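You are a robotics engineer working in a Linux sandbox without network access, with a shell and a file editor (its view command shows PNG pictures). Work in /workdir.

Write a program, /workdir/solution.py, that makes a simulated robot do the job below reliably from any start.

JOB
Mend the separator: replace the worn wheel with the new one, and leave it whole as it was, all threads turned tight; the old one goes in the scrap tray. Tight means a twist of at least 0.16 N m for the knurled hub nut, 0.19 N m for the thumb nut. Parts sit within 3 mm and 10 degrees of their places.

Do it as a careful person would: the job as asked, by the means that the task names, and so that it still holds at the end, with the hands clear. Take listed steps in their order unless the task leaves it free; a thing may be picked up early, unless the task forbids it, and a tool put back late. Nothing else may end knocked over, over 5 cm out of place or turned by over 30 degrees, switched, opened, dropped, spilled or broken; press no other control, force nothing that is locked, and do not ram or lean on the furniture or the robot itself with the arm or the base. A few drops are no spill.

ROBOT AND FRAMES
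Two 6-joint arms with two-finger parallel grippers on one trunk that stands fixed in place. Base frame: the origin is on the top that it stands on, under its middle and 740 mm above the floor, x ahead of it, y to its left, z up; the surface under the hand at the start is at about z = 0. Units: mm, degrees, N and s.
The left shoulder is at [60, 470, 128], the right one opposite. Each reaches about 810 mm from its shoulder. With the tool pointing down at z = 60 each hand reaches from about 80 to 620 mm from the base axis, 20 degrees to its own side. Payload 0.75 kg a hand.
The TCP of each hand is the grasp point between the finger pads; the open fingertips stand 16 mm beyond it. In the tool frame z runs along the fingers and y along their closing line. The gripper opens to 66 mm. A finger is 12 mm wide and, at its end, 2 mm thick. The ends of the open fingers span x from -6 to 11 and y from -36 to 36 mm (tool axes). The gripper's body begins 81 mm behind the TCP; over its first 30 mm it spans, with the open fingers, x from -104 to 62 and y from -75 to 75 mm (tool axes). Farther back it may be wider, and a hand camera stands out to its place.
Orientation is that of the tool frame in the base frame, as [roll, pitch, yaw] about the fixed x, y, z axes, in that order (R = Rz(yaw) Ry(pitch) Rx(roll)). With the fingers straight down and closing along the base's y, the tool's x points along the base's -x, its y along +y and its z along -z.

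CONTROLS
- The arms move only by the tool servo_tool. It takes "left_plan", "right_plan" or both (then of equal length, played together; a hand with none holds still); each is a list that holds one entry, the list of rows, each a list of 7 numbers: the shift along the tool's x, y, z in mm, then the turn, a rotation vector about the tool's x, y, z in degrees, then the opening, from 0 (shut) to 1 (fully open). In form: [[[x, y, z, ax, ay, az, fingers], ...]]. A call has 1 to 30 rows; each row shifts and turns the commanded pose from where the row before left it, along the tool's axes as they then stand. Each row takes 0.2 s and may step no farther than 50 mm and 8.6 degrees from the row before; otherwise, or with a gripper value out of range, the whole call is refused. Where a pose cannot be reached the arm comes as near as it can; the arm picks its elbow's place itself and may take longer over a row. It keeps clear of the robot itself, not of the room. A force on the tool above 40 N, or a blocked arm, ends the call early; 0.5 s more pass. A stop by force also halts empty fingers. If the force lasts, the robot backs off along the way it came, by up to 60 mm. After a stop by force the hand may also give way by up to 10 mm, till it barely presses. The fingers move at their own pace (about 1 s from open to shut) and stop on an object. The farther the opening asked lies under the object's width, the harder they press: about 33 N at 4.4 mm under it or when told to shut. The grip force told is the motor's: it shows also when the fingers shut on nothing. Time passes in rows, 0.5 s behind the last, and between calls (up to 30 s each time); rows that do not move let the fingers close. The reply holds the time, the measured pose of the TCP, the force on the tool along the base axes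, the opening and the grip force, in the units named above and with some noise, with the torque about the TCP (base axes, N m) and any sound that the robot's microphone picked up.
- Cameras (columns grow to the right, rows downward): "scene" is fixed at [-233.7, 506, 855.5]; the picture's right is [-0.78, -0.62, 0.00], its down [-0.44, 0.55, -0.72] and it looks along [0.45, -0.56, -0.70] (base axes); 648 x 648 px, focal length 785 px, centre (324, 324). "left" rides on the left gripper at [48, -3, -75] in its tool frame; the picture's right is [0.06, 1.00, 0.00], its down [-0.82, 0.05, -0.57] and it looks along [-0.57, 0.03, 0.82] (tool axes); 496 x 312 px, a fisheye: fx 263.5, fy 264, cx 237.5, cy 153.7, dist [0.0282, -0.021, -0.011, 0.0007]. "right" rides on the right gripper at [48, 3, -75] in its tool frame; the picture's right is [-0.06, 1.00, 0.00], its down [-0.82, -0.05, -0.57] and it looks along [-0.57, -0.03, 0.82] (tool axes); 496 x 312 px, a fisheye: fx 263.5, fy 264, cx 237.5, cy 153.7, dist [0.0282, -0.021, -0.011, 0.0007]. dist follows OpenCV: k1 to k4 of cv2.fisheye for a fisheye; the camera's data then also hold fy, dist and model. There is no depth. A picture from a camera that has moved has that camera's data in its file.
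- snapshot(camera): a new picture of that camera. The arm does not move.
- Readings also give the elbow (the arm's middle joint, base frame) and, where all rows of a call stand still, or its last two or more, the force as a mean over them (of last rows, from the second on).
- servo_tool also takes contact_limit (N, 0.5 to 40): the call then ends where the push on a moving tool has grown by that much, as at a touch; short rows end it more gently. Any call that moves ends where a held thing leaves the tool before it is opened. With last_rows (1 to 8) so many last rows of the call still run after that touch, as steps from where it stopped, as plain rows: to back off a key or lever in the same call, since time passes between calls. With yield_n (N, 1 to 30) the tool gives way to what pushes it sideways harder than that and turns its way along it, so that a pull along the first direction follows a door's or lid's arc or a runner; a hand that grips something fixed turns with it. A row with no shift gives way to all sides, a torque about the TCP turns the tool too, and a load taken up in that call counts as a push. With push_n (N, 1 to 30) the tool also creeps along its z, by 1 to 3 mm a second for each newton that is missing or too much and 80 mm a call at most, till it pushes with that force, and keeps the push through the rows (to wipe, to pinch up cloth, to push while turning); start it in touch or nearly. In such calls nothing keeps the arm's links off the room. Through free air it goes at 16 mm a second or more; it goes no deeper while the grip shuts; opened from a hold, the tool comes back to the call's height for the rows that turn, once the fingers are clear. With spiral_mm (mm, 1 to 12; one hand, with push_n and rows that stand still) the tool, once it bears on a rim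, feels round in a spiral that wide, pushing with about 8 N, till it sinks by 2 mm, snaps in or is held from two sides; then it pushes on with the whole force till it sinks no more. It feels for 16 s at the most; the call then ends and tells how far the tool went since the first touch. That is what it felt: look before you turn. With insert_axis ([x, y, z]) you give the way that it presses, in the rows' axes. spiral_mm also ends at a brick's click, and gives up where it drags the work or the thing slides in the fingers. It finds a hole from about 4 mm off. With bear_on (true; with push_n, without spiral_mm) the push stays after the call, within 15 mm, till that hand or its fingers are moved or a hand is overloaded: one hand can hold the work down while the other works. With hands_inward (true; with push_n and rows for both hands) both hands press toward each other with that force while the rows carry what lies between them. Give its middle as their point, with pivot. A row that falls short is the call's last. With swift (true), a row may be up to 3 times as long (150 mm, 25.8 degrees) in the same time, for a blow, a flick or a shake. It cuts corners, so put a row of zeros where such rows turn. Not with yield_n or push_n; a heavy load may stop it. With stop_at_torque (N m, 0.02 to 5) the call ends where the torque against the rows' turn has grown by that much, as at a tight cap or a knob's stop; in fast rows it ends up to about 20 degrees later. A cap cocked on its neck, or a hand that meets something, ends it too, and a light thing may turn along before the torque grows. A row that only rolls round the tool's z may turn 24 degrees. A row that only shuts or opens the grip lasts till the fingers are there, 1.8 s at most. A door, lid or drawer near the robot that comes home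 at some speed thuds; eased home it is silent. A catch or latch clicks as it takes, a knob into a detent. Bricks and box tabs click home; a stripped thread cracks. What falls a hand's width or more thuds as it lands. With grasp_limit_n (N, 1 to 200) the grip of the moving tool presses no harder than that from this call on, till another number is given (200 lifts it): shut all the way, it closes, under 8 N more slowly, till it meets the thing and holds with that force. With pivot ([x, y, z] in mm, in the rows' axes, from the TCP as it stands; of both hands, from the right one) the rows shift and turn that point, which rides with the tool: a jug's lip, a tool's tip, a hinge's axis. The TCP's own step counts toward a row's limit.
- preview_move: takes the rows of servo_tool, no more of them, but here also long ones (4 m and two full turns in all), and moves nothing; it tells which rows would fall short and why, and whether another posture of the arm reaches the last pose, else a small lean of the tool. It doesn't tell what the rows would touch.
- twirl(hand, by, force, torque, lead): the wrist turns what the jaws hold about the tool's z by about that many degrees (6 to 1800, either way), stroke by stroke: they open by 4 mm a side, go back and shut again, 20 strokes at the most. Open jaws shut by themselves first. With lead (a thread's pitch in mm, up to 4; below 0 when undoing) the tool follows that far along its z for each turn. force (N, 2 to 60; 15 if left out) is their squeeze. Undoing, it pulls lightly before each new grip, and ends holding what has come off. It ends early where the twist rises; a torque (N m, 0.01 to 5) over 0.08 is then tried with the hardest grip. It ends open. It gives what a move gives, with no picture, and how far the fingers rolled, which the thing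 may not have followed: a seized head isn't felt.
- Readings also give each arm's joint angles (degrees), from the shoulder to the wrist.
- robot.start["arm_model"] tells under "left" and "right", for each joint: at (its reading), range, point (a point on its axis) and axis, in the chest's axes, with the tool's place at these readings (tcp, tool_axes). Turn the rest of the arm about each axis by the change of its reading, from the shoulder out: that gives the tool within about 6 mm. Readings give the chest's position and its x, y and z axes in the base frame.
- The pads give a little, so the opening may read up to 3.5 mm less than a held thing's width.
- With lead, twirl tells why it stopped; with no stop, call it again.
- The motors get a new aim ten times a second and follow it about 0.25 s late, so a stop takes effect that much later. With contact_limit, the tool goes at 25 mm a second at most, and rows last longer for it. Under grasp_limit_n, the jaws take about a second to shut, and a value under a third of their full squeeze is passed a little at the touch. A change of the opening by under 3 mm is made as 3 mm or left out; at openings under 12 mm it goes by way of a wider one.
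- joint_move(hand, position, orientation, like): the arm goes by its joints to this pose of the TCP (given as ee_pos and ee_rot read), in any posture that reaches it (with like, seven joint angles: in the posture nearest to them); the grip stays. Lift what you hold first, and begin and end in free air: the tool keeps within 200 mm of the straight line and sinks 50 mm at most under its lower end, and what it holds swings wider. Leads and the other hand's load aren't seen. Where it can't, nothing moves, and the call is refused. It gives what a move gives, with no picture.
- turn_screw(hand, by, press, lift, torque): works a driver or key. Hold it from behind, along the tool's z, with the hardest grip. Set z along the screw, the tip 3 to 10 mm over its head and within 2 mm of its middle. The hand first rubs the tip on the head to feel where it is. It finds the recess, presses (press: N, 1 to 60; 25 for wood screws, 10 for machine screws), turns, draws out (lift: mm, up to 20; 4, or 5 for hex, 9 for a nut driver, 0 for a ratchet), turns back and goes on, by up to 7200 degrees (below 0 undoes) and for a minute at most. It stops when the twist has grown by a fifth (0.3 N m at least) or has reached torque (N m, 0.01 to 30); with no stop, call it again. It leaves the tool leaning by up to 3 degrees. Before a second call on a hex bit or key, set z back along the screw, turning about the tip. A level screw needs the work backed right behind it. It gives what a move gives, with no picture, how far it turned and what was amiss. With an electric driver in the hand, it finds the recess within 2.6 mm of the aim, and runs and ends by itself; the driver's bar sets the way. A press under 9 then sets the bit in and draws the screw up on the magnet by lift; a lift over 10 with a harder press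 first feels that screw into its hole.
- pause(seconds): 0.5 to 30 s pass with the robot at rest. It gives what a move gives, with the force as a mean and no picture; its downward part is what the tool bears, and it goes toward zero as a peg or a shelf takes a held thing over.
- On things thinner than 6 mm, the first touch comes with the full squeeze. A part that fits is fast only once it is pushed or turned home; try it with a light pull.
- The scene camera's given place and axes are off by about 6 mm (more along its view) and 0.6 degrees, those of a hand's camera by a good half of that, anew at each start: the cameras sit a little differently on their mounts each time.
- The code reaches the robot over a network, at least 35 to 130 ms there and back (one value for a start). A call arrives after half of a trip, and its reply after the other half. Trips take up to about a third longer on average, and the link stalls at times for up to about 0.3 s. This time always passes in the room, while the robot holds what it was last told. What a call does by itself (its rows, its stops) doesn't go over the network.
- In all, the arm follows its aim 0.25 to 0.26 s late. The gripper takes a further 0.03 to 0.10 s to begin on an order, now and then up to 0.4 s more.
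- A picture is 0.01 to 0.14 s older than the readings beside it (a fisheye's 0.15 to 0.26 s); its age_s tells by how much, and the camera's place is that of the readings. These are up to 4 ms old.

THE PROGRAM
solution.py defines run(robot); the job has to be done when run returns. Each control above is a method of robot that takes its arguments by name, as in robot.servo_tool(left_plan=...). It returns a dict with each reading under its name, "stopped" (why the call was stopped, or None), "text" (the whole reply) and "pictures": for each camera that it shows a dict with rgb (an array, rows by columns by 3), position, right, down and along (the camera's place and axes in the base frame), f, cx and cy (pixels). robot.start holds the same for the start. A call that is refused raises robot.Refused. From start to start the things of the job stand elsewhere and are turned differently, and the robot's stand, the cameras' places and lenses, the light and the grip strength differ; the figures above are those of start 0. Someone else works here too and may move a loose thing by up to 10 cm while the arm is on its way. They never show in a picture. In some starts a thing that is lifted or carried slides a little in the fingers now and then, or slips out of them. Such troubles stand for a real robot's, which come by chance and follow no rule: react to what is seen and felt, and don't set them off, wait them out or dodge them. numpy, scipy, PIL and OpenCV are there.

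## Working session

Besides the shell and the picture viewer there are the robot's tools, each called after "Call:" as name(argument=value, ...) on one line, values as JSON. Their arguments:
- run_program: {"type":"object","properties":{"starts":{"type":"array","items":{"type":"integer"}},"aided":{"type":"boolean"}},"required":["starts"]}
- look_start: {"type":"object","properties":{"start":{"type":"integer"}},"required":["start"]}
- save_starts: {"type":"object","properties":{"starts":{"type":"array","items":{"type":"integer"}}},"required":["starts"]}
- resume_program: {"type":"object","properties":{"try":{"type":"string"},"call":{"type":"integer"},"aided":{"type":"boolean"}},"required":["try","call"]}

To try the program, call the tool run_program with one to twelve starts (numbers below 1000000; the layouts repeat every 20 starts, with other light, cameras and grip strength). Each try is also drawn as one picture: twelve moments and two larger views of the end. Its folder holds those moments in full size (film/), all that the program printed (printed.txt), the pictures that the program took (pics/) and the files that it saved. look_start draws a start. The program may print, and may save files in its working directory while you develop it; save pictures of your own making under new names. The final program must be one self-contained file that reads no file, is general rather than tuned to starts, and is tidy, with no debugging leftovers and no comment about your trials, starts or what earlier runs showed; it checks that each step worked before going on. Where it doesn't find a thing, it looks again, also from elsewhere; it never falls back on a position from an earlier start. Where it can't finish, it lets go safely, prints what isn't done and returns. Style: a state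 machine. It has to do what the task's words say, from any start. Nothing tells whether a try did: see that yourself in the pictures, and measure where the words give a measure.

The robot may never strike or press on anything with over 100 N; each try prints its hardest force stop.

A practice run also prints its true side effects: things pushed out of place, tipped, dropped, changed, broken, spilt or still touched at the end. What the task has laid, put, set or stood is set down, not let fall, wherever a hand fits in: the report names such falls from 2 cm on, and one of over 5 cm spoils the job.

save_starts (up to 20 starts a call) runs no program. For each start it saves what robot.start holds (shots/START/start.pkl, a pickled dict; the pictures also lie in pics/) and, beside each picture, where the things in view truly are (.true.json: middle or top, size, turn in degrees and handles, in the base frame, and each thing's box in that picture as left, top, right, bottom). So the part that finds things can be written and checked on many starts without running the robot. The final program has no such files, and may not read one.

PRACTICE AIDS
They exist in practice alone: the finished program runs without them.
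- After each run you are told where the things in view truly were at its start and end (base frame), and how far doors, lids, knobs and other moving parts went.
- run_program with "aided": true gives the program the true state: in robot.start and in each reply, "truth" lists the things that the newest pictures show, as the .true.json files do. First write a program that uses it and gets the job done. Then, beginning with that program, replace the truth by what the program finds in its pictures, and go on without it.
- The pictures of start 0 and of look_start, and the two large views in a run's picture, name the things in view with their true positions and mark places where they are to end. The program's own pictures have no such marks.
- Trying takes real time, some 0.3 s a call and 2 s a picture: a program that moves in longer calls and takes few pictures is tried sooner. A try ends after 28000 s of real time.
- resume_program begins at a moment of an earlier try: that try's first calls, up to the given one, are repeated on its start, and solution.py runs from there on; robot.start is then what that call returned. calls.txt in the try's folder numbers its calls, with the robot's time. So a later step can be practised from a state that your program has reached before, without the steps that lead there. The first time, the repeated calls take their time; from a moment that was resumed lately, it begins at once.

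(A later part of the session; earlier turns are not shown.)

```bash
cd /workdir && cat src/e_vision.py src/f_arm.py
```

```text
# ------------------------------------------------------------------------------------ vision

class Picture:
    """A picture, balanced to a grey table, in the channels that the edge models use."""

    def __init__(self, data):
        self.data = {key: value for key, value in data.items() if key != "rgb"}
        rgb = data["rgb"].astype(np.float32)
        self.height, self.width = rgb.shape[:2]
        level = rgb.mean(2)
        plain = (np.ptp(rgb, axis=2) < 0.25 * level) & (level > 0.8 * np.percentile(level, 60))
        if plain.sum() > 500:
            rgb *= 130 / np.median(rgb[plain], axis=0)
        self.rgb = rgb
        warm = 300 * (rgb[..., 0] - rgb[..., 2]) / (rgb.sum(2) + 30)
        self.channels = [rgb.mean(2), rgb[..., 0].copy(), warm, -warm]
        self.blocked = np.zeros(rgb.shape[:2], np.uint8)
        self._slopes = {}

    def block_fingers(self, lens, from_tool, opening, margin=3):
        """Mark the pixels that the hand's own fingers fill."""
        self.blocked[:] = 0
        for s in (1, -1):
            back, front = (lens.project(carry(from_tool, np.linspace(*finger_points(line, opening, s), 12)))
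                           for line in (FINGER_BACK, FINGER_FRONT))
            outer = self.width * (0.5 + s)
            corners = [*back, *front, (outer, front[-1, 1] - 12), (outer, 2 * self.height),
                       back[0] + 4 * (back[0] - back[1])]
            cv2.fillPoly(self.blocked, [np.round(corners).astype(np.int32)], 1)
        self.blocked = cv2.dilate(self.blocked, np.ones((2 * margin + 1,) * 2))

    def _index(self, pixels):
        index = np.clip(np.round(pixels), 0, (self.width - 1, self.height - 1)).astype(int)
        return index[..., 1], index[..., 0]

    def shows(self, pixels, fingers=False):
        inside = ((pixels > 3) & (pixels < (self.width - 4, self.height - 4))).all(-1)
        return inside if fingers else inside & (self.blocked[self._index(pixels)] == 0)

    def at(self, image, pixels):
        return image[self._index(pixels)]

    def agreement(self, edges, pixels, normals, blur=1.4):
        """How well the picture's slope at these pixels suits the edges, from 0 to 1."""
        result = np.zeros(pixels.shape[:-1])
        for channel in np.unique(edges[:, 9]).astype(int):
            if (channel, blur) not in self._slopes:
                soft = cv2.GaussianBlur(self.channels[channel], (0, 0), blur)
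                slope = np.stack(np.gradient(soft)[::-1], -1)
                self._slopes[channel, blur] = slope / (norm(slope)[..., None] + 3.5 / blur)
            mine = edges[:, 9] == channel
            fall = -(self.at(self._slopes[channel, blur], pixels[..., mine, :]) * normals[mine]).sum(-1)
            sign = edges[mine, 10]
            result[..., mine] = np.where(sign == 0, np.abs(fall), np.maximum(sign * fall, 0)) ** 2
        return result

    def find_edges(self, edges, pixels, normals, reach):
        """Offset and strength of the best edge along each normal, within `reach` pixels."""
        steps = np.arange(-reach - 1.5, reach + 1.51, 0.5)
        across = normals[:, None, ::-1] * (-1, 1)
        profile = np.zeros((len(pixels), len(steps)))
        for channel in np.unique(edges[:, 9]).astype(int):
            mine = edges[:, 9] == channel
            path = pixels[mine, None] + steps[:, None] * normals[mine, None]
            for side in (-1, 0, 1):
                where = (path + side * across[mine]).astype(np.float32)
                profile[mine] += cv2.remap(self.channels[channel], where, None, cv2.INTER_CUBIC,
                                           borderMode=cv2.BORDER_REPLICATE) / 3
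        fall = (profile[:, :-4] - profile[:, 4:]) / 2
        fall = np.where(edges[:, 10:11] == 0, np.abs(fall), fall * edges[:, 10:11])
        before, here, after, steps = fall[:, :-2], fall[:, 1:-1], fall[:, 2:], steps[3:-3]
        peak = (here >= before) & (here > after) & (here > 2.0)
        merit = peak * np.minimum(here, 25) * np.exp(-0.5 * (steps / (0.6 * reach)) ** 2)
        best = np.arange(len(merit)), merit.argmax(1)
        bend = np.minimum(before[best] - 2 * here[best] + after[best], -1e-6)
        offset = steps[best[1]] + np.clip(0.25 * (before[best] - after[best]) / bend, -0.5, 0.5)
        return offset, here[best] * peak[best]


def seen_edges(picture, lens, things, index):
    """Visible edge points of one of the things, with their pixels and outward normals.

    A thing is a shape with its pose in the camera's frame; a shape without solids is the fingers.
    """
    shape, placed = things[index]
    edges = shape.outline(inverse(placed)[:3, 3])
    points = carry(placed, edges[:, :3])
    pixels = lens.project(points)
    keep = np.ones(len(edges), bool)
    if picture is not None:
        keep = picture.shows(pixels, fingers=not shape.drums and not shape.boxes)
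    for number, (other, where) in enumerate(things):
        back = inverse(where)
        keep &= ~other.hides(carry(back, points), back[:3, 3], -0.4 if number == index else 0.6)
    edges, pixels = edges[keep], pixels[keep]
    along, outward = (lens.project(carry(placed, edges[:, :3] + 0.2 * edges[:, k:k + 3])) - pixels
                      for k in (3, 6))
    normals = unit(along[:, ::-1] * (1, -1))
    return edges, pixels, normals * np.where((normals * outward).sum(1) < 0, -1, 1)[:, None]


def grid(*spans):
    """All combinations of (half width, step) spans, one a row."""
    axes = [np.arange(-round(half / step), round(half / step) + 1) * step for half, step in spans]
    return np.stack(np.meshgrid(*axes, indexing="ij"), -1).reshape(-1, len(spans)).astype(float)


def fit_edges(picture, scene, mean, covariance, start=None, reaches=(5, 4, 3, 2, 2), fitted=None):
    """Fit the unknowns of `scene` to a picture, under a Gaussian prior.

    `scene` maps the unknowns to a lens and a list of things; the first `fitted` of these are
    measured, and the rest only hide them. Gives the unknowns, their covariance, and for each
    measured thing the share of its edge points that were found, and their number.
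    """
    prior = np.linalg.inv(covariance)
    x = np.array(mean if start is None else start, float)
    information, support = prior, []
    for reach in reaches:
        lens, things = scene(x)
        found, support = [], []
        for index in range(len(things) if fitted is None else fitted):
            edges, pixels, normals = seen_edges(picture, lens, things, index)
            if len(edges) == 0:
                support.append((0.0, 0))
                continue
            offset, strength = picture.find_edges(edges, pixels, normals, reach)
            weight = np.minimum(strength / 10, 1) * edges[:, 12]
            found.append((index, edges[:, :3], pixels + offset[:, None] * normals, normals, weight))
            hit = (strength > 3) & (np.abs(offset) < 1.0)
            support.append((float(hit @ edges[:, 12] / edges[:, 12].sum()), len(edges)))
        if not found:
            break

        def misfit(values):
            lens, things = scene(values)
            return np.concatenate([((lens.project(carry(things[i][1], points)) - goal) * normals).sum(1)
                                   for i, points, goal, normals, _ in found])

        error = misfit(x)
        slope = np.stack([(misfit(x + step) - error) / 0.01 for step in 0.01 * np.eye(len(x))], 1)
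        trust = np.concatenate([entry[4] for entry in found]) / (0.4 * reach) ** 2
        change = np.zeros(len(x))
        for _ in range(5):
            weight = trust / (1 + ((error + slope @ change) / (0.22 * reach)) ** 2)
            information = prior + slope.T @ (slope * weight[:, None])
            change = -np.linalg.solve(information, slope.T @ (weight * error) + prior @ (x - mean))
        x = x + change
    return x, np.linalg.inv(information), support



class View:
    """A picture with its lens and its camera's pose. Things are shapes with base-frame poses."""

    def __init__(self, picture, lens, camera):
        self.picture, self.lens, self.camera = picture, lens, camera
        self.to_camera = inverse(camera)

    def near(self, things):
        return [(shape, self.to_camera @ placed) for shape, placed in things]

    def scores(self, things, shifts, blur=1.4, most=400, anywhere=False):
        """How well the first thing lies on the picture at each of these shifts, from 0 to 1."""
        things = self.near(things)
        edges, _, normals = seen_edges(None if anywhere else self.picture, self.lens, things, 0)
        if len(edges) < 8:
            return np.zeros(len(shifts))
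        edges, normals = edges[::len(edges) // most + 1], normals[::len(edges) // most + 1]
        points = carry(things[0][1], edges[:, :3]) + (shifts @ self.camera[:3, :3])[:, None]
        pixels = self.lens.project(points)
        weight = self.picture.shows(pixels, fingers=not anywhere) * edges[:, 12]
        total = (self.picture.agreement(edges, pixels, normals, blur) * weight).sum(1)
        return total / np.maximum(weight.sum(1), 0.75 * edges[:, 12].sum())

    def search(self, shape, centre, reach, yaws=(0.0,), count=3):
        """The likeliest upright poses of a thing within `reach` of a point, as (score, pose)."""
        grain = min(shape.radius / 14, 4.5)
        tile = min(2 * reach, 90.0)
        found = []
        for middle in centre + grid(*[(max(reach - tile / 2, 0), tile)] * 2, (0, 1)):
            ahead = carry(self.to_camera, middle)
            if ahead[2] < 0.4 * norm(ahead) or norm(middle - centre) > reach + tile / 2:
                continue
            size = norm(ahead) / self.lens.focal[0]
            blur = max(1.4, round(0.7 * grain / size))
            shifts = grid(*[(tile / 2, 1.3 * blur * size)] * 2, (0, 1))
            pixels = self.lens.project(carry(self.to_camera, middle + shifts))
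            shifts = shifts[self.picture.shows(pixels, fingers=True)]
            for yaw in yaws if len(shifts) else ():
                scores = self.scores([(shape, upright(middle, yaw))], shifts, blur, 60, True)
                found.append((float(scores.max()), upright(middle + shifts[scores.argmax()], yaw)))
        best = []
        for score, placed in sorted(found, key=lambda entry: -entry[0]):
            apart = all(norm(placed[:3, 3] - other[:3, 3]) > shape.radius for _, other in best)
            if apart and len(best) < count:
                best.append((score, placed))
        return best

    def best_turn(self, shape, placed, turns):
        """The pose, turned about its own axis to lie best on the picture."""
        poses = [placed @ upright((0, 0, 0), turn) for turn in turns]
        return max(poses, key=lambda one: self.scores([(shape, one)], np.zeros((1, 3)))[0])

    def fit(self, shape, guess, spread, others=(), start=None, pivot=None, reaches=(6, 4, 3, 2, 2)):
        """A thing's pose, and the share of its edges that bear it out.

        `spread` tells how far it may be shifted along, and turned about, the axes of the pose
        `pivot`, which are otherwise those of the base at the guess.
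        """
        pivot = pose(guess[:3, 3]) if pivot is None else pivot
        others, local = self.near(others), inverse(pivot) @ guess

        def placed(x):
            return pivot @ pose(x[:3], x[3:]) @ local

        first = np.zeros(6) if start is None else np.r_[start, 0, 0, 0]
        x, _, support = fit_edges(self.picture,
                                  lambda x: (self.lens, [(shape, self.to_camera @ placed(x)), *others]),
                                  np.zeros(6), np.diag(np.square(spread)), first, reaches, fitted=1)
        share, count = support[0]
        return placed(x), share * min(1.0, count / (0.4 * len(shape.edges)))


# -------------------------------------------------------------------------------------- arms

JOINTS = [0, 1, 3, 4, 5, 6]                 # the six of the seven listed joints that move
FRICTION = np.array([0.3, 0.65, 0.45, 0.35, 0.4, 0.2])   # how far each joint trails its command
WRIST_LIMIT = 165.0
NEAREST = {"left": 200.0, "right": 275.0}   # to the shoulder; a wall stands behind the right elbow

# An arm's calibration: its parts, and how far each may lie from nought before anything is seen.
OFFSETS, SAG, STAND = slice(0, 6), slice(6, 8), slice(8, 11)
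MOUNT_SHIFT, MOUNT_TURN, LENS, SITE = slice(11, 14), slice(14, 17), slice(17, 20), slice(20, 23)
SPREAD = np.r_[1, 1.2, 1.2, 2.5, 2, 2.5, 0.4, 0.4, 1.5, 0.2, 0.2,
               3, 3, 6, 0.4, 0.4, 0.4, 0.6, 1.5, 1.5, 20, 20, 10]
SLACK = np.array([0.3, 0.3, 0.3, 0.1, 0.1, 0.1])         # what is left in any single picture


class Trouble(Exception):
    """A step can't be finished."""


def camera_pose(data):
    placed = pose(data["position"])
    axes = np.array([data["right"], data["down"], data["along"]], float).T
    placed[:3, :3] = Rotation.from_matrix(axes).as_matrix()
    return placed


class Arm:
    """One arm with its camera. Poses are true ones, as far as the calibration knows them."""

    def __init__(self, robot, side):
        self.robot, self.side = robot, side
        start = robot.start
        model = start["arm_model"][side]
        chest = np.array(start["chest position"], float)
        self.axes = unit(np.array(model["axis"], float)[JOINTS])
        self.points = np.array(model["point"], float)[JOINTS] + chest
        self.zero = np.array(model["at"], float)[JOINTS]
        self.limits = np.array(model["range"], float)[JOINTS]
        self.tool = pose(np.array(model["tcp"]) + chest)
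        self.tool[:3, :3] = Rotation.from_matrix(np.array(model["tool_axes"]).T).as_matrix()
        _, self.shoulder, elbow, _, wrist, _ = self.points
        self.length = norm(elbow - self.shoulder) + norm(wrist - elbow)
        self.hand_length = norm(self.tool[:3, 3] - wrist)
        data = start["pictures"][side]
        self.lens_data = {key: value for key, value in data.items() if key != "rgb"}
        self.nominal_mount = inverse(self.read_pose(start)) @ camera_pose(data)
        self.values = np.zeros(len(SPREAD))
        self.covariance = np.diag(SPREAD ** 2)
        self.calibrated = False
        self.grip = 1.0
        self.load, self.offset = None, None     # the part held, and its pose in the tool's frame
        self.take(start)
        self.command = self.joints.copy()

    # kinematics

    def chain(self, joints):
        """Tool pose at these joint angles, and how it moves with each of them."""
        placed, axes, points = np.eye(4), [], []
        for axis, point, angle in zip(self.axes, self.points, joints - self.zero):
            axes.append(placed[:3, :3] @ axis)
            points.append(placed[:3, :3] @ point + placed[:3, 3])
            link = pose(turn=axis * angle)
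            link[:3, 3] = point - link[:3, :3] @ point
            placed = placed @ link
        placed = placed @ self.tool
        axes = np.array(axes)
        return placed, np.vstack([np.radians(np.cross(axes, placed[:3, 3] - points)).T, axes.T])

    def true_pose(self, joints, values=None):
        values = self.values if values is None else values
        lever = self.chain(joints)[1][2, 1:3]
        bent = joints + values[OFFSETS]
        bent[1:3] += values[SAG] * (lever + (7.5, 5.0)) / 3
        rise, roll, pitch = values[STAND]
        return pose((0, 0, rise), (roll, pitch, 0)) @ self.chain(bent)[0]

    def solve(self, target, joints):
        """Joint angles near `joints` that give a pose."""
        for _ in range(40):
            error = difference(target, self.true_pose(joints))
            if norm(error) < 0.01:
                return joints
            slope = self.chain(joints)[1]
            step = np.linalg.solve(slope.T @ slope + 1e-3 * np.eye(6), slope.T @ error)
            joints = joints + step * min(1.0, 15 / np.abs(step).max())
        raise Trouble(f"the {self.side} hand can't reach {np.round(target[:3, 3])}")

    def bearing(self, place):
        return float(np.degrees(np.arctan2(place[1] - self.shoulder[1], place[0] - self.shoulder[0])))

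    def wrist(self, placed):
        """How far the wrist is turned in a pose, counted as its yaw is."""
        return wrap(yaw_of(placed) - self.bearing(placed[:3, 3]))

    def within_reach(self, place, spare=9.0):
        """The nearest place at the same height where the hand can point down."""
        rise = place[2] + self.hand_length - self.shoulder[2]
        farthest = np.sqrt(max((self.length - spare) ** 2 - rise ** 2, 300.0 ** 2))
        way = place[:2] - self.shoulder[:2]
        return np.r_[self.shoulder[:2] + unit(way) * np.clip(norm(way), NEAREST[self.side], farthest), place[2]]

    def reaches(self, target, spare=17.0):
        place = target[:3, 3]
        return norm(self.within_reach(place, spare) - place) < 0.1 and abs(self.wrist(target)) < WRIST_LIMIT - 8

    # readings

    def read_pose(self, reply):
        placed = pose(reply[self.side + "_ee_pos"])
        placed[:3, :3] = Rotation.from_euler("xyz", reply[self.side + "_ee_rot"], degrees=True).as_matrix()
        return placed

    def take(self, reply):
        """Note the readings of a reply. The read pose tells the joints more finely than their own."""
        rough = np.array(reply[self.side + "_joint angles"], float)[JOINTS]
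        placed, slope = self.chain(rough)
        trust = slope.T * (100, 100, 100, 400, 400, 400)
        error = difference(self.read_pose(reply), placed)
        self.joints = rough + np.linalg.solve(trust @ slope + 100 * np.eye(6), trust @ error)
        self.opening = reply[self.side + "_opening"]
        self.force = np.array(reply[self.side + "_wrist_force"], float)
        self.moment = np.array(reply[self.side + "_moment"], float)
        self.stopped, self.text = reply["stopped"], reply["text"]

    @property
    def pose(self):
        return self.true_pose(self.joints)

    @property
    def place(self):
        return self.pose[:3, 3]

    @property
    def load_pose(self):
        return self.pose @ self.offset

    def mount(self, values):
        return self.nominal_mount @ pose(values[MOUNT_SHIFT], values[MOUNT_TURN])

    def grips(self, part):
        return part.width - 6 < self.opening < part.width + 2

    # motion

    def play(self, rows, pressing=False, **options):
        """Run rows with the present grip. The command is taken to stay near the joints, unless
        the hand is pressing on something."""
        rows = [[*map(float, row), float(self.grip)] for row in rows]
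        for first in range(0, len(rows), 30):
            plan = {self.side + "_plan": [rows[first:first + 30]]}
            self.take(self.robot.servo_tool(**plan, **options))
            if self.stopped:
                break
        stopped = self.stopped
        if stopped or "out of reach" in self.text:
            self.command = self.joints.copy()
        elif not pressing:
            self.command = self.joints + np.clip(self.command - self.joints, -1.3 * FRICTION, 1.3 * FRICTION)
        surprise = stopped and "asked" not in stopped and "spiral_mm" not in options
        if self.load and surprise:
            self.take(self.robot.pause(seconds=0.5))
        if self.load and not self.grips(self.load):
            part, self.load = self.load, None
            part.where, part.pose = LOST, self.load_pose
            raise Trouble(f"the {part.name} has slipped out of the fingers")
        if surprise:
            raise Trouble(stopped)

    def rows_to(self, goals, step):
        """Servo rows that lead the command through these joint angles on straight lines."""
        rows, here = [], self.chain(self.command)[0]
        for goal in goals:
            start = here
            way = difference(self.chain(goal)[0], start)
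            count = int(np.ceil(max(norm(way[:3]) / step, norm(way[3:]) / 8.3, 1e-6)))
            for share in np.arange(1, count + 1) / count:
                there = shifted(start, share * way[:3], share * way[3:])
                row = inverse(here) @ there
                rows.append([*row[:3, 3], *rotvec(row)])
                here = there
        self.command = goals[-1]
        return rows

    def move(self, *targets, step=32.0, rest=0, **options):
        """Go through the poses on straight lines, leading each joint by its friction at the end."""
        goals, joints, here = [], self.joints, self.pose
        for target in targets:
            way = difference(target, here)
            for share in (0.4, 0.8, 1.0):
                before = joints
                joints = self.solve(shifted(here, share * way[:3], share * way[3:]), joints)
            goals.append(joints)
            here = target
        heading = np.clip((joints - before) / 0.015, -1, 1)
        trail = np.clip(self.command - self.joints, -1.3 * FRICTION, 1.3 * FRICTION)
        goals[-1] = joints + np.where(trail * heading > 0.8 * FRICTION, trail, 0.8 * FRICTION * heading)
        self.play(self.rows_to(goals, step) + [np.zeros(6)] * rest, **options)

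    def settle(self, target, within=0.7, height=1.2, tries=6):
        """Correct the pose until it lies this near the target, sideways and in height."""
        for _ in range(tries):
            error = difference(target, self.pose)
            if norm(error[:2]) < within and abs(error[2]) < height and norm(error[3:]) < 1.0:
                return
            self.move(target, rest=1)

    def nudge(self, shift, step=3.0, **options):
        """Shift the command, whether or not the hand can follow."""
        slope = self.chain(self.command)[1]
        goal = self.command + np.linalg.solve(slope, np.r_[shift, 0, 0, 0])
        self.play(self.rows_to([goal], step), pressing=True, **options)

    def roll(self, turn, step=24.0, rest=0, **options):
        """Turn the wrist alone, anticlockwise as seen from above."""
        count = max(1, int(np.ceil(abs(turn) / step)))
        self.command = self.command + np.r_[0, 0, 0, 0, 0, turn * np.sign(self.axes[5, 2])]
        self.play([(0, 0, 0, 0, 0, -turn / count)] * count + [np.zeros(6)] * rest, **options)

    def lower(self, target, floor, limit=6.0):
        """Go down toward a pose till the hand meets something; a stop above `floor` is tried twice."""
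        for _ in range(4):
            before = self.place[2]
            self.move(target, step=3.5, contact_limit=limit)
            if not self.stopped or self.place[2] < floor or self.place[2] > before - 1:
                return

    def open(self, width=FULL_OPEN, **options):
        self.load = None
        self.grip = float(np.clip(width / FULL_OPEN, 0, 1))
        self.play([np.zeros(6)], **options)

    def shut(self, force=200):
        self.grip = 0.0
        self.play([np.zeros(6)] * 2, grasp_limit_n=force)

    # seeing

    def view(self, data=None):
        picture = Picture(data or self.robot.snapshot(camera=self.side)["pictures"][self.side])
        lens, mount = Lens(self.lens_data, self.values[LENS]), self.mount(self.values)
        picture.block_fingers(lens, inverse(mount), self.opening)
        return View(picture, lens, self.pose @ mount)

    def learn(self, picture, things, start, reaches=(6, 4, 3, 2, 2)):
        """Improve the calibration on a picture, if most of the edges sought are found in it.

        `things` maps the calibration and the tool's pose to shapes with their base-frame poses.
        """
        known = len(self.values)
        memory = {}

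        def scene(x):
            key = x[:STAND.stop].tobytes()
            if key not in memory:
                memory[key] = self.true_pose(self.joints, x)
            tool = shifted(memory[key], x[known:known + 3], x[known + 3:])
            to_camera = inverse(tool @ self.mount(x))
            return (Lens(self.lens_data, x[LENS]),
                    [(shape, to_camera @ placed) for shape, placed in things(x, tool)])

        covariance = np.diag(np.r_[self.values * 0, SLACK] ** 2)
        covariance[:known, :known] = self.covariance
        x, covariance, support = fit_edges(picture, scene, np.r_[self.values, np.zeros(6)], covariance,
                                           np.r_[start, np.zeros(6)], reaches)
        shares, counts = np.array(support).T
        if counts.sum() < 50 or shares @ counts < 0.65 * counts.sum():
            return False
        self.values = x[:known]
        self.covariance = covariance[:known, :known] + np.diag((0.004 * SPREAD * (SPREAD < 10)) ** 2)
        return True

    def find_fingers(self, data=None):
        """Calibrate the camera's mount on the open fingers."""
        view, shape = self.view(data), fingers_shape(self.opening)
        view.picture.blocked[:] = 0
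        shifts = grid((11, 1), (11, 1), (18, 2))
        scores = view.scores([(shape, self.pose)], shifts @ view.camera[:3, :3].T)
        start = self.values.copy()
        start[MOUNT_SHIFT] -= shifts[scores.argmax()]
        return self.learn(view.picture, lambda values, tool: [(shape, tool)], start, (5, 4, 3, 2, 2))
```

```bash
cd /workdir && cat src/g_bench.py
```

```text
# ------------------------------------------------------------------------------------- bench

WORK_MIDDLE, WORK_REACH = np.array([250.0, 60.0, 0.0]), 380.0     # the part of the table searched
HOVER = 45.0                                # a hand looks at a part from this far above its grasp
ON_TABLE = (4, 4, 1.2, 0.6, 0.6, 8)         # how far a thing that stands may lie from a sighting
ON_SEAT = (0.5, 0.5, 4, 1.5, 1.5, 3)
# Looks at the separator that calibrate an arm: how far back, how high, and the hand's yaw.
CALIBRATION = ((45, 225, 0), (85, 190, 0), (50, 195, 50), (50, 195, -60), (35, 185, 0))


def site_of(values):
    x, y, yaw = values[SITE]
    return upright((x, y, 0), yaw)


class Bench:
    """What stands where; how the hands get about in it, and how they find things."""

    def __init__(self, robot):
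        self.robot = robot
        self.left, self.right = Arm(robot, "left"), Arm(robot, "right")
        self.trunk = trunk_shape([self.left.shoulder, self.right.shoulder])
        self.base, self.site = base_shape(), None
        self.tray = Part("scrap tray", tray_shape(), (0, 0, 0), 0, 0, period=180)
        self.worn = Part("worn wheel", wheel_shape(True), (0, 0, PLATE_TOP), 29, 30, WHEEL_TURNS)
        self.wheel = Part("new wheel", wheel_shape(False), (0, 0, PLATE_TOP), 29, 30, WHEEL_TURNS, 360)
        self.guard = Part("wheel guard", guard_shape(), (0, 0, 112), 31.5, 17.5, period=180)
        self.stack = [                      # all that goes on after the wheel, in its order
            Part("spacer collar", collar_shape(), (0, 0, 72), 19, 25),
            Part("hub nut", hub_nut_shape(), (0, 0, 83), 21, 29.5, pitch=1.25, twist=0.16),
            self.guard,
            Part("right thumb nut", thumb_nut_shape(), (0, -POST, 117), 22.5, 25.5, pitch=1.0, twist=0.19),
            Part("left thumb nut", thumb_nut_shape(), (0, POST, 117), 22.5, 25.5, pitch=1.0, twist=0.19)]
        self.parts = [self.worn, self.wheel, *self.stack]
        self.wheel.where = self.tray.where = LOST
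        self.overview = []                  # the left arm's first views of the table
        self.unknown = []                   # what a hand has met where nothing was known to be

    def seat(self, part):
        return self.site @ part.seat

    def things(self, but=None):
        """All that is known to stand on the table, as shapes with their poses."""
        known = [] if self.site is None else [(self.base, self.site)]
        return known + [(part.shape, part.pose) for part in (*self.parts, self.tray)
                        if part is not but and part.pose is not None and part.where not in (HELD, LOST)]

    def hiding(self, arm, but):
        """All that may hide a thing from an arm's camera."""
        held = [(arm.load.shape, arm.load_pose)] if arm.load and arm.load is not but else []
        return self.things(but) + held

    # getting about

    def gap(self, points, but=None):
        """How far these points stay from all that stands about."""
        middle, gaps = points.mean(0), [50.0]
        span = norm(points[:, :2] - middle[:2]).max() + 50
        for shape, placed in [(self.trunk, np.eye(4)), *self.things(but), *self.unknown]:
            if norm(placed[:2, 3] - middle[:2]) < span + shape.radius:
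                gaps.append(shape.gap(carry(inverse(placed), points)))
        return min(gaps)

    def hand_gap(self, tool, part):
        """The room round a hand that opens on a part."""
        return self.gap(carry(tool, hand_points(part.width + 12)), part)

    def route(self, arm, target):
        """Poses that lead to a target: across at the lowest clear height, and round the pole."""
        points = hand_points(max(arm.opening, arm.grip * FULL_OPEN))
        if arm.load:
            points = np.vstack([points, carry(arm.offset, arm.load.shape.corners)])
        here = arm.pose
        ends = [(one[:3, 3], arm.wrist(one)) for one in (here, target)]
        aside = (ends[0][0] + ends[1][0]) / 2
        aside[0] = max(aside[0], 190)
        lowest, best = max(here[2, 3], target[2, 3]), (-1.0, None)
        for level in [lowest, *(z for z in (100, 140, 170, 185, 210) if z > lowest + 5)]:
            for stops in (ends, [ends[0], (aside, ends[0][1]), (aside, ends[1][1]), ends[1]]):
                way = []
                for (start, begin), (end, finish) in zip(stops, stops[1:]):
                    count = int(max(norm((end - start)[:2]) / 30, abs(finish - begin) / 8)) + 1
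                    for share in np.linspace(0, 1, count + 1)[1 if way else 0:]:
                        place = arm.within_reach(np.r_[(start + share * (end - start))[:2], level])
                        way.append(hand_down(place, arm.bearing(place) + begin + share * (finish - begin)))
                gap = min(self.gap(carry(one, points)) for one in way)
                if gap > 12:
                    return way
                if gap > best[0] + 1:
                    best = gap, way
        if best[0] < 4:
            raise Trouble(f"there is no clear way to {np.round(target[:3, 3])}")
        return best[1]

    def travel(self, arm, target, rest=0):
        other = self.right if arm is self.left else self.left
        if abs(other.place[1] - other.shoulder[1]) > 120:
            self.withdraw(other)
        self.go(arm, target, rest)

    def go(self, arm, target, rest=0):
        way, here = self.route(arm, target), arm.pose
        way = [one for one in way if min(norm(difference(one, end)) for end in (here, target)) > 4]
        arm.move(*way, target, rest=rest)

    def withdraw(self, arm):
        """Take a hand up in front of its own shoulder, out of the other's way."""
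        place = np.r_[arm.shoulder[0] + 240, 0.93 * arm.shoulder[1], 270]
        self.go(arm, hand_down(place))

    # looking

    def look_at(self, arm, place, height, aside=0.0):
        """A view of a place from above, with the hand kept to the robot's side of the separator."""
        place = np.array([place[0] - 25, place[1] + aside, height])
        place[0] = np.clip(place[0], 130, WORK_MIDDLE[0] + 90 if self.site is None else self.site[0, 3] + 40)
        if not arm.load:
            arm.grip = 1.0
        self.travel(arm, hand_down(arm.within_reach(place, 15)), rest=2)
        return arm.view()

    def nearer(self, place):
        """The arm that is to look at a place: the left one wherever it gets near."""
        above = np.r_[place[:2], 80]
        return self.left if norm(self.left.within_reach(above) - above) < 70 else self.right

    def views(self, near=None):
        """Views of the table, one after the other, each with the middle and reach to search."""
        if near is not None:
            yield self.look_at(self.nearer(near), near, 200), np.r_[near[:2], 0], 160.0
        elif self.overview:
            yield from ((view, WORK_MIDDLE, WORK_REACH) for view in self.overview)
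        data = self.robot.snapshot(camera="scene")["pictures"]["scene"]
        yield View(Picture(data), Lens(data), camera_pose(data)), WORK_MIDDLE, WORK_REACH
        for arm, rows in ((self.left, (260, 60)), (self.right, (-160, -330))):
            for y in rows:
                for x in (360, 250, 140):
                    yield self.look_at(arm, (x, y), 220), np.array([x, y, 0.0]), 280.0

    def sight(self, arm, view, part, guess, reach):
        """A standing thing's pose, sought within `reach` of a guess; None if it isn't there."""
        turns = np.arange(-30, 31, 6) if part.period == 180 else (0,)
        if part.period == 180 and reach > 60:
            turns = np.arange(-90, 90, 6)
        others = self.hiding(arm, part)
        for _, placed in view.search(part.shape, guess[:3, 3], reach, yaw_of(guess) + np.array(turns)):
            if self.taken(placed, part):
                continue
            placed, support = view.fit(part.shape, placed, ON_TABLE, others, reaches=(8, 5, 3, 2))
            if part.period == 360:
                placed = view.best_turn(part.shape, placed, np.arange(0, 360, 2.5))
                placed, support = view.fit(part.shape, placed, (1, 1, 0.5, 0.3, 0.3, 2), others)
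            if support > 0.62:
                return upright(placed[:3, 3], yaw_of(placed))
        return None

    def taken(self, placed, part):
        """Whether a sighting is of another thing that is known."""
        return part is not self.tray and any(other is not part and other.where in (LOOSE, SCRAPPED)
                   and norm(other.pose[:2, 3] - placed[:2, 3]) < 0.7 * other.shape.radius
                   for other in self.parts)

    def locate(self, part):
        """Find a thing on the table: from where it was last, then from everywhere."""
        last = part.pose
        yaw = 0.0 if last is None else yaw_of(last)
        turns = np.arange(-90, 90, 9) if part is self.guard else np.arange(-18, 19, 6) if part is self.tray else (0,)
        tried = []
        for view, middle, reach in self.views(None if last is None else last[:3, 3]):
            for score, guess in view.search(part.shape, middle, reach, yaw + np.array(turns), count=4):
                place = guess[:3, 3]
                known = self.taken(guess, part) or any(norm(place - one) < 25 for one in tried)
                if known or place[0] > self.site[0, 3] + 160:
                    continue
                if score < 0.46 and score + view.fit(part.shape, guess, ON_TABLE)[1] < 1.0:
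                    continue
                tried.append(place)
                arm = self.ready(self.nearer(place))
                aside = -170 if arm.load else 0
                found = self.sight(arm, self.look_at(arm, place, 175, aside), part, guess, 45)
                if found is not None:
                    part.where, part.pose = LOOSE, found
                    return
        raise Trouble(f"the {part.name} can't be found")

    def see_seated(self, view, part, rise=0.0):
        """How far a part stands above its seat; None if it isn't seen there."""
        seat = self.seat(part)
        guess = shifted(seat, (0, 0, rise))
        placed, support = view.fit(part.shape, guess, ON_SEAT, self.things(part))
        return placed[2, 3] - seat[2, 3] if support > 0.6 and lean_of(placed) < 6 else None

    def see_grip(self, arm):
        """Measure the part in the fingers. Gives how far it has slid, and how far it has tipped."""
        view, shape, tool = arm.view(), arm.load.shape, arm.pose
        guess, pinch = arm.load_pose, tool @ pose((0, 0, TIP - 3))
        shifts = grid((4.8, 0.6), (1.2, 0.6), (9, 1.5))
        scores = view.scores([(shape, guess)], shifts @ tool[:3, :3].T) - 0.004 * norm(shifts)
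        start = shifts[scores.argmax()]
        if arm.load.period:
            moved = shifted(guess, tool[:3, :3] @ start)
            guess = shifted(view.best_turn(shape, moved, np.arange(-12, 12.1, 1.5)), -tool[:3, :3] @ start)
        placed, support = view.fit(shape, guess, (3, 1, 4, 1.5, 4, 3), (), start, pinch)
        change = difference(placed, guess)
        if abs(change[2]) < 1.8 and norm(change[3:5]) < 3:
            placed, support = view.fit(shape, guess, (2, 1, 0.4, 0.7, 0.7, 3), (), start * (1, 1, 0), pinch)
        if support < 0.5:
            return np.inf, np.inf
        arm.offset = inverse(tool) @ placed
        return abs(arm.offset[2, 3] - arm.load.hold), 180 - lean_of(arm.offset)

    # the separator

    def find_separator(self):
        """Find the separator by its guard, and calibrate the left arm on it."""
        start = self.left.view(self.robot.start["pictures"]["left"]), WORK_MIDDLE, WORK_REACH
        for view, middle, reach in chain([start], self.views()):
            middle = middle + self.guard.seat[:3, 3]
            for score, guess in view.search(self.guard.shape, middle, reach, np.arange(-18, 19, 6), 1):
                if score > 0.5 and self.calibrate(self.left, guess @ inverse(self.guard.seat)):
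                    return
        raise Trouble("the separator can't be found")

    def calibrate(self, arm, guess):
        """Calibrate an arm on views of the separator; the left one also fixes its place."""
        before = arm.values.copy(), arm.covariance.copy()
        mounted = sorted((part for part in self.parts if part.where == SEATED), key=lambda part: part is not self.guard)

        def things(values, _):
            site = site_of(values)
            return [(part.shape, site @ part.seat) for part in mounted] + [(self.base, site)]

        arm.values[SITE] = *guess[:2, 3], yaw_of(guess)
        if arm is self.right:
            arm.covariance[SITE, SITE] = np.diag([1.5, 1.5, 0.3]) ** 2
        good, taken = 0, []
        for back, height, turn in CALIBRATION:
            site = site_of(arm.values)
            yaw = turn if arm is self.left else 70 + 0.7 * turn
            place = carry(site @ upright((0, 0, 0), yaw), (-back, 0, height))
            arm.grip = 1.0
            self.travel(arm, hand_down(arm.within_reach(place, 15), yaw_of(site) + yaw), rest=2)
            view, start = arm.view(), arm.values.copy()
            taken.append((view, arm.joints))
            if not good:
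                shifts = grid((39, 1.5), (39, 1.5), (16, 4))
                shift = shifts[view.scores(things(start, None)[:1], shifts, most=80).argmax()]
                start[SITE][:2] += shift[:2]
                start[STAND][0] -= shift[2]
            good += arm.learn(view.picture, things, start, (10, 8, 6, 4, 3, 2, 2) if good < 2 else (6, 4, 3, 2, 2))
        if good < 4:
            arm.values, arm.covariance = before
            return False
        if arm is self.left:
            self.site = site_of(arm.values)
            self.overview = [View(view.picture, view.lens, arm.true_pose(joints) @ arm.mount(arm.values))
                             for view, joints in (taken[2], taken[3], taken[0])]
            for part in mounted:
                part.pose = self.seat(part)
        arm.calibrated = True
        return True

    def ready(self, arm):
        if not arm.calibrated and not self.calibrate(arm, self.site):
            raise Trouble(f"the {arm.side} arm can't be calibrated")
        return arm

    # choosing

    def grasp_for(self, arm, part, placed, yaws, room=8.0):
        """The first of these yaws at which an arm can take a part; None if there is none."""
        for yaw in yaws:
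            if (arm.reaches(part.grasp(placed, yaw, HOVER))
                    and self.hand_gap(part.grasp(placed, yaw), part) > room):
                return yaw
        return None

    def fitting_grasp(self, part, placed):
        """A yaw at which the left hand can take a part and then put it on."""
        seat = self.seat(part)
        turns = [turn for turn in part.turns
                 if not part.period or self.left.reaches(part.grasp(seat, yaw_of(seat) + turn))]
        return self.grasp_for(self.left, part, placed, yaw_of(placed) + np.array(turns))

    def free_spot(self, arm):
        """Where to stand the held part: near the separator, on the robot's side, with room round it."""
        part, centre = arm.load, self.site[:3, 3]
        spots = centre + grid((280, 20), (280, 20), (0, 1))
        spots = spots[(spots[:, 0] > 50) & (spots[:, 0] < centre[0] + 20)]
        turn = yaw_of(arm.pose) - yaw_of(arm.load_pose)
        for spot in sorted(spots, key=lambda spot: norm(spot - centre - (-40, 40, 0))):
            if self.gap(spot + np.array([(0, 0, 5), (0, 0, 20)])) < 45:
                continue
            for yaw in range(0, -360, -45):
                placed = upright(spot, yaw - turn)
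                if (self.gap(carry(placed, part.shape.corners)) > 32
                        and self.grasp_for(arm, part, placed, [yaw], 18) is not None
                        and self.fitting_grasp(part, placed) is not None):
                    return placed
        raise Trouble(f"there is no room for the {part.name}")
```

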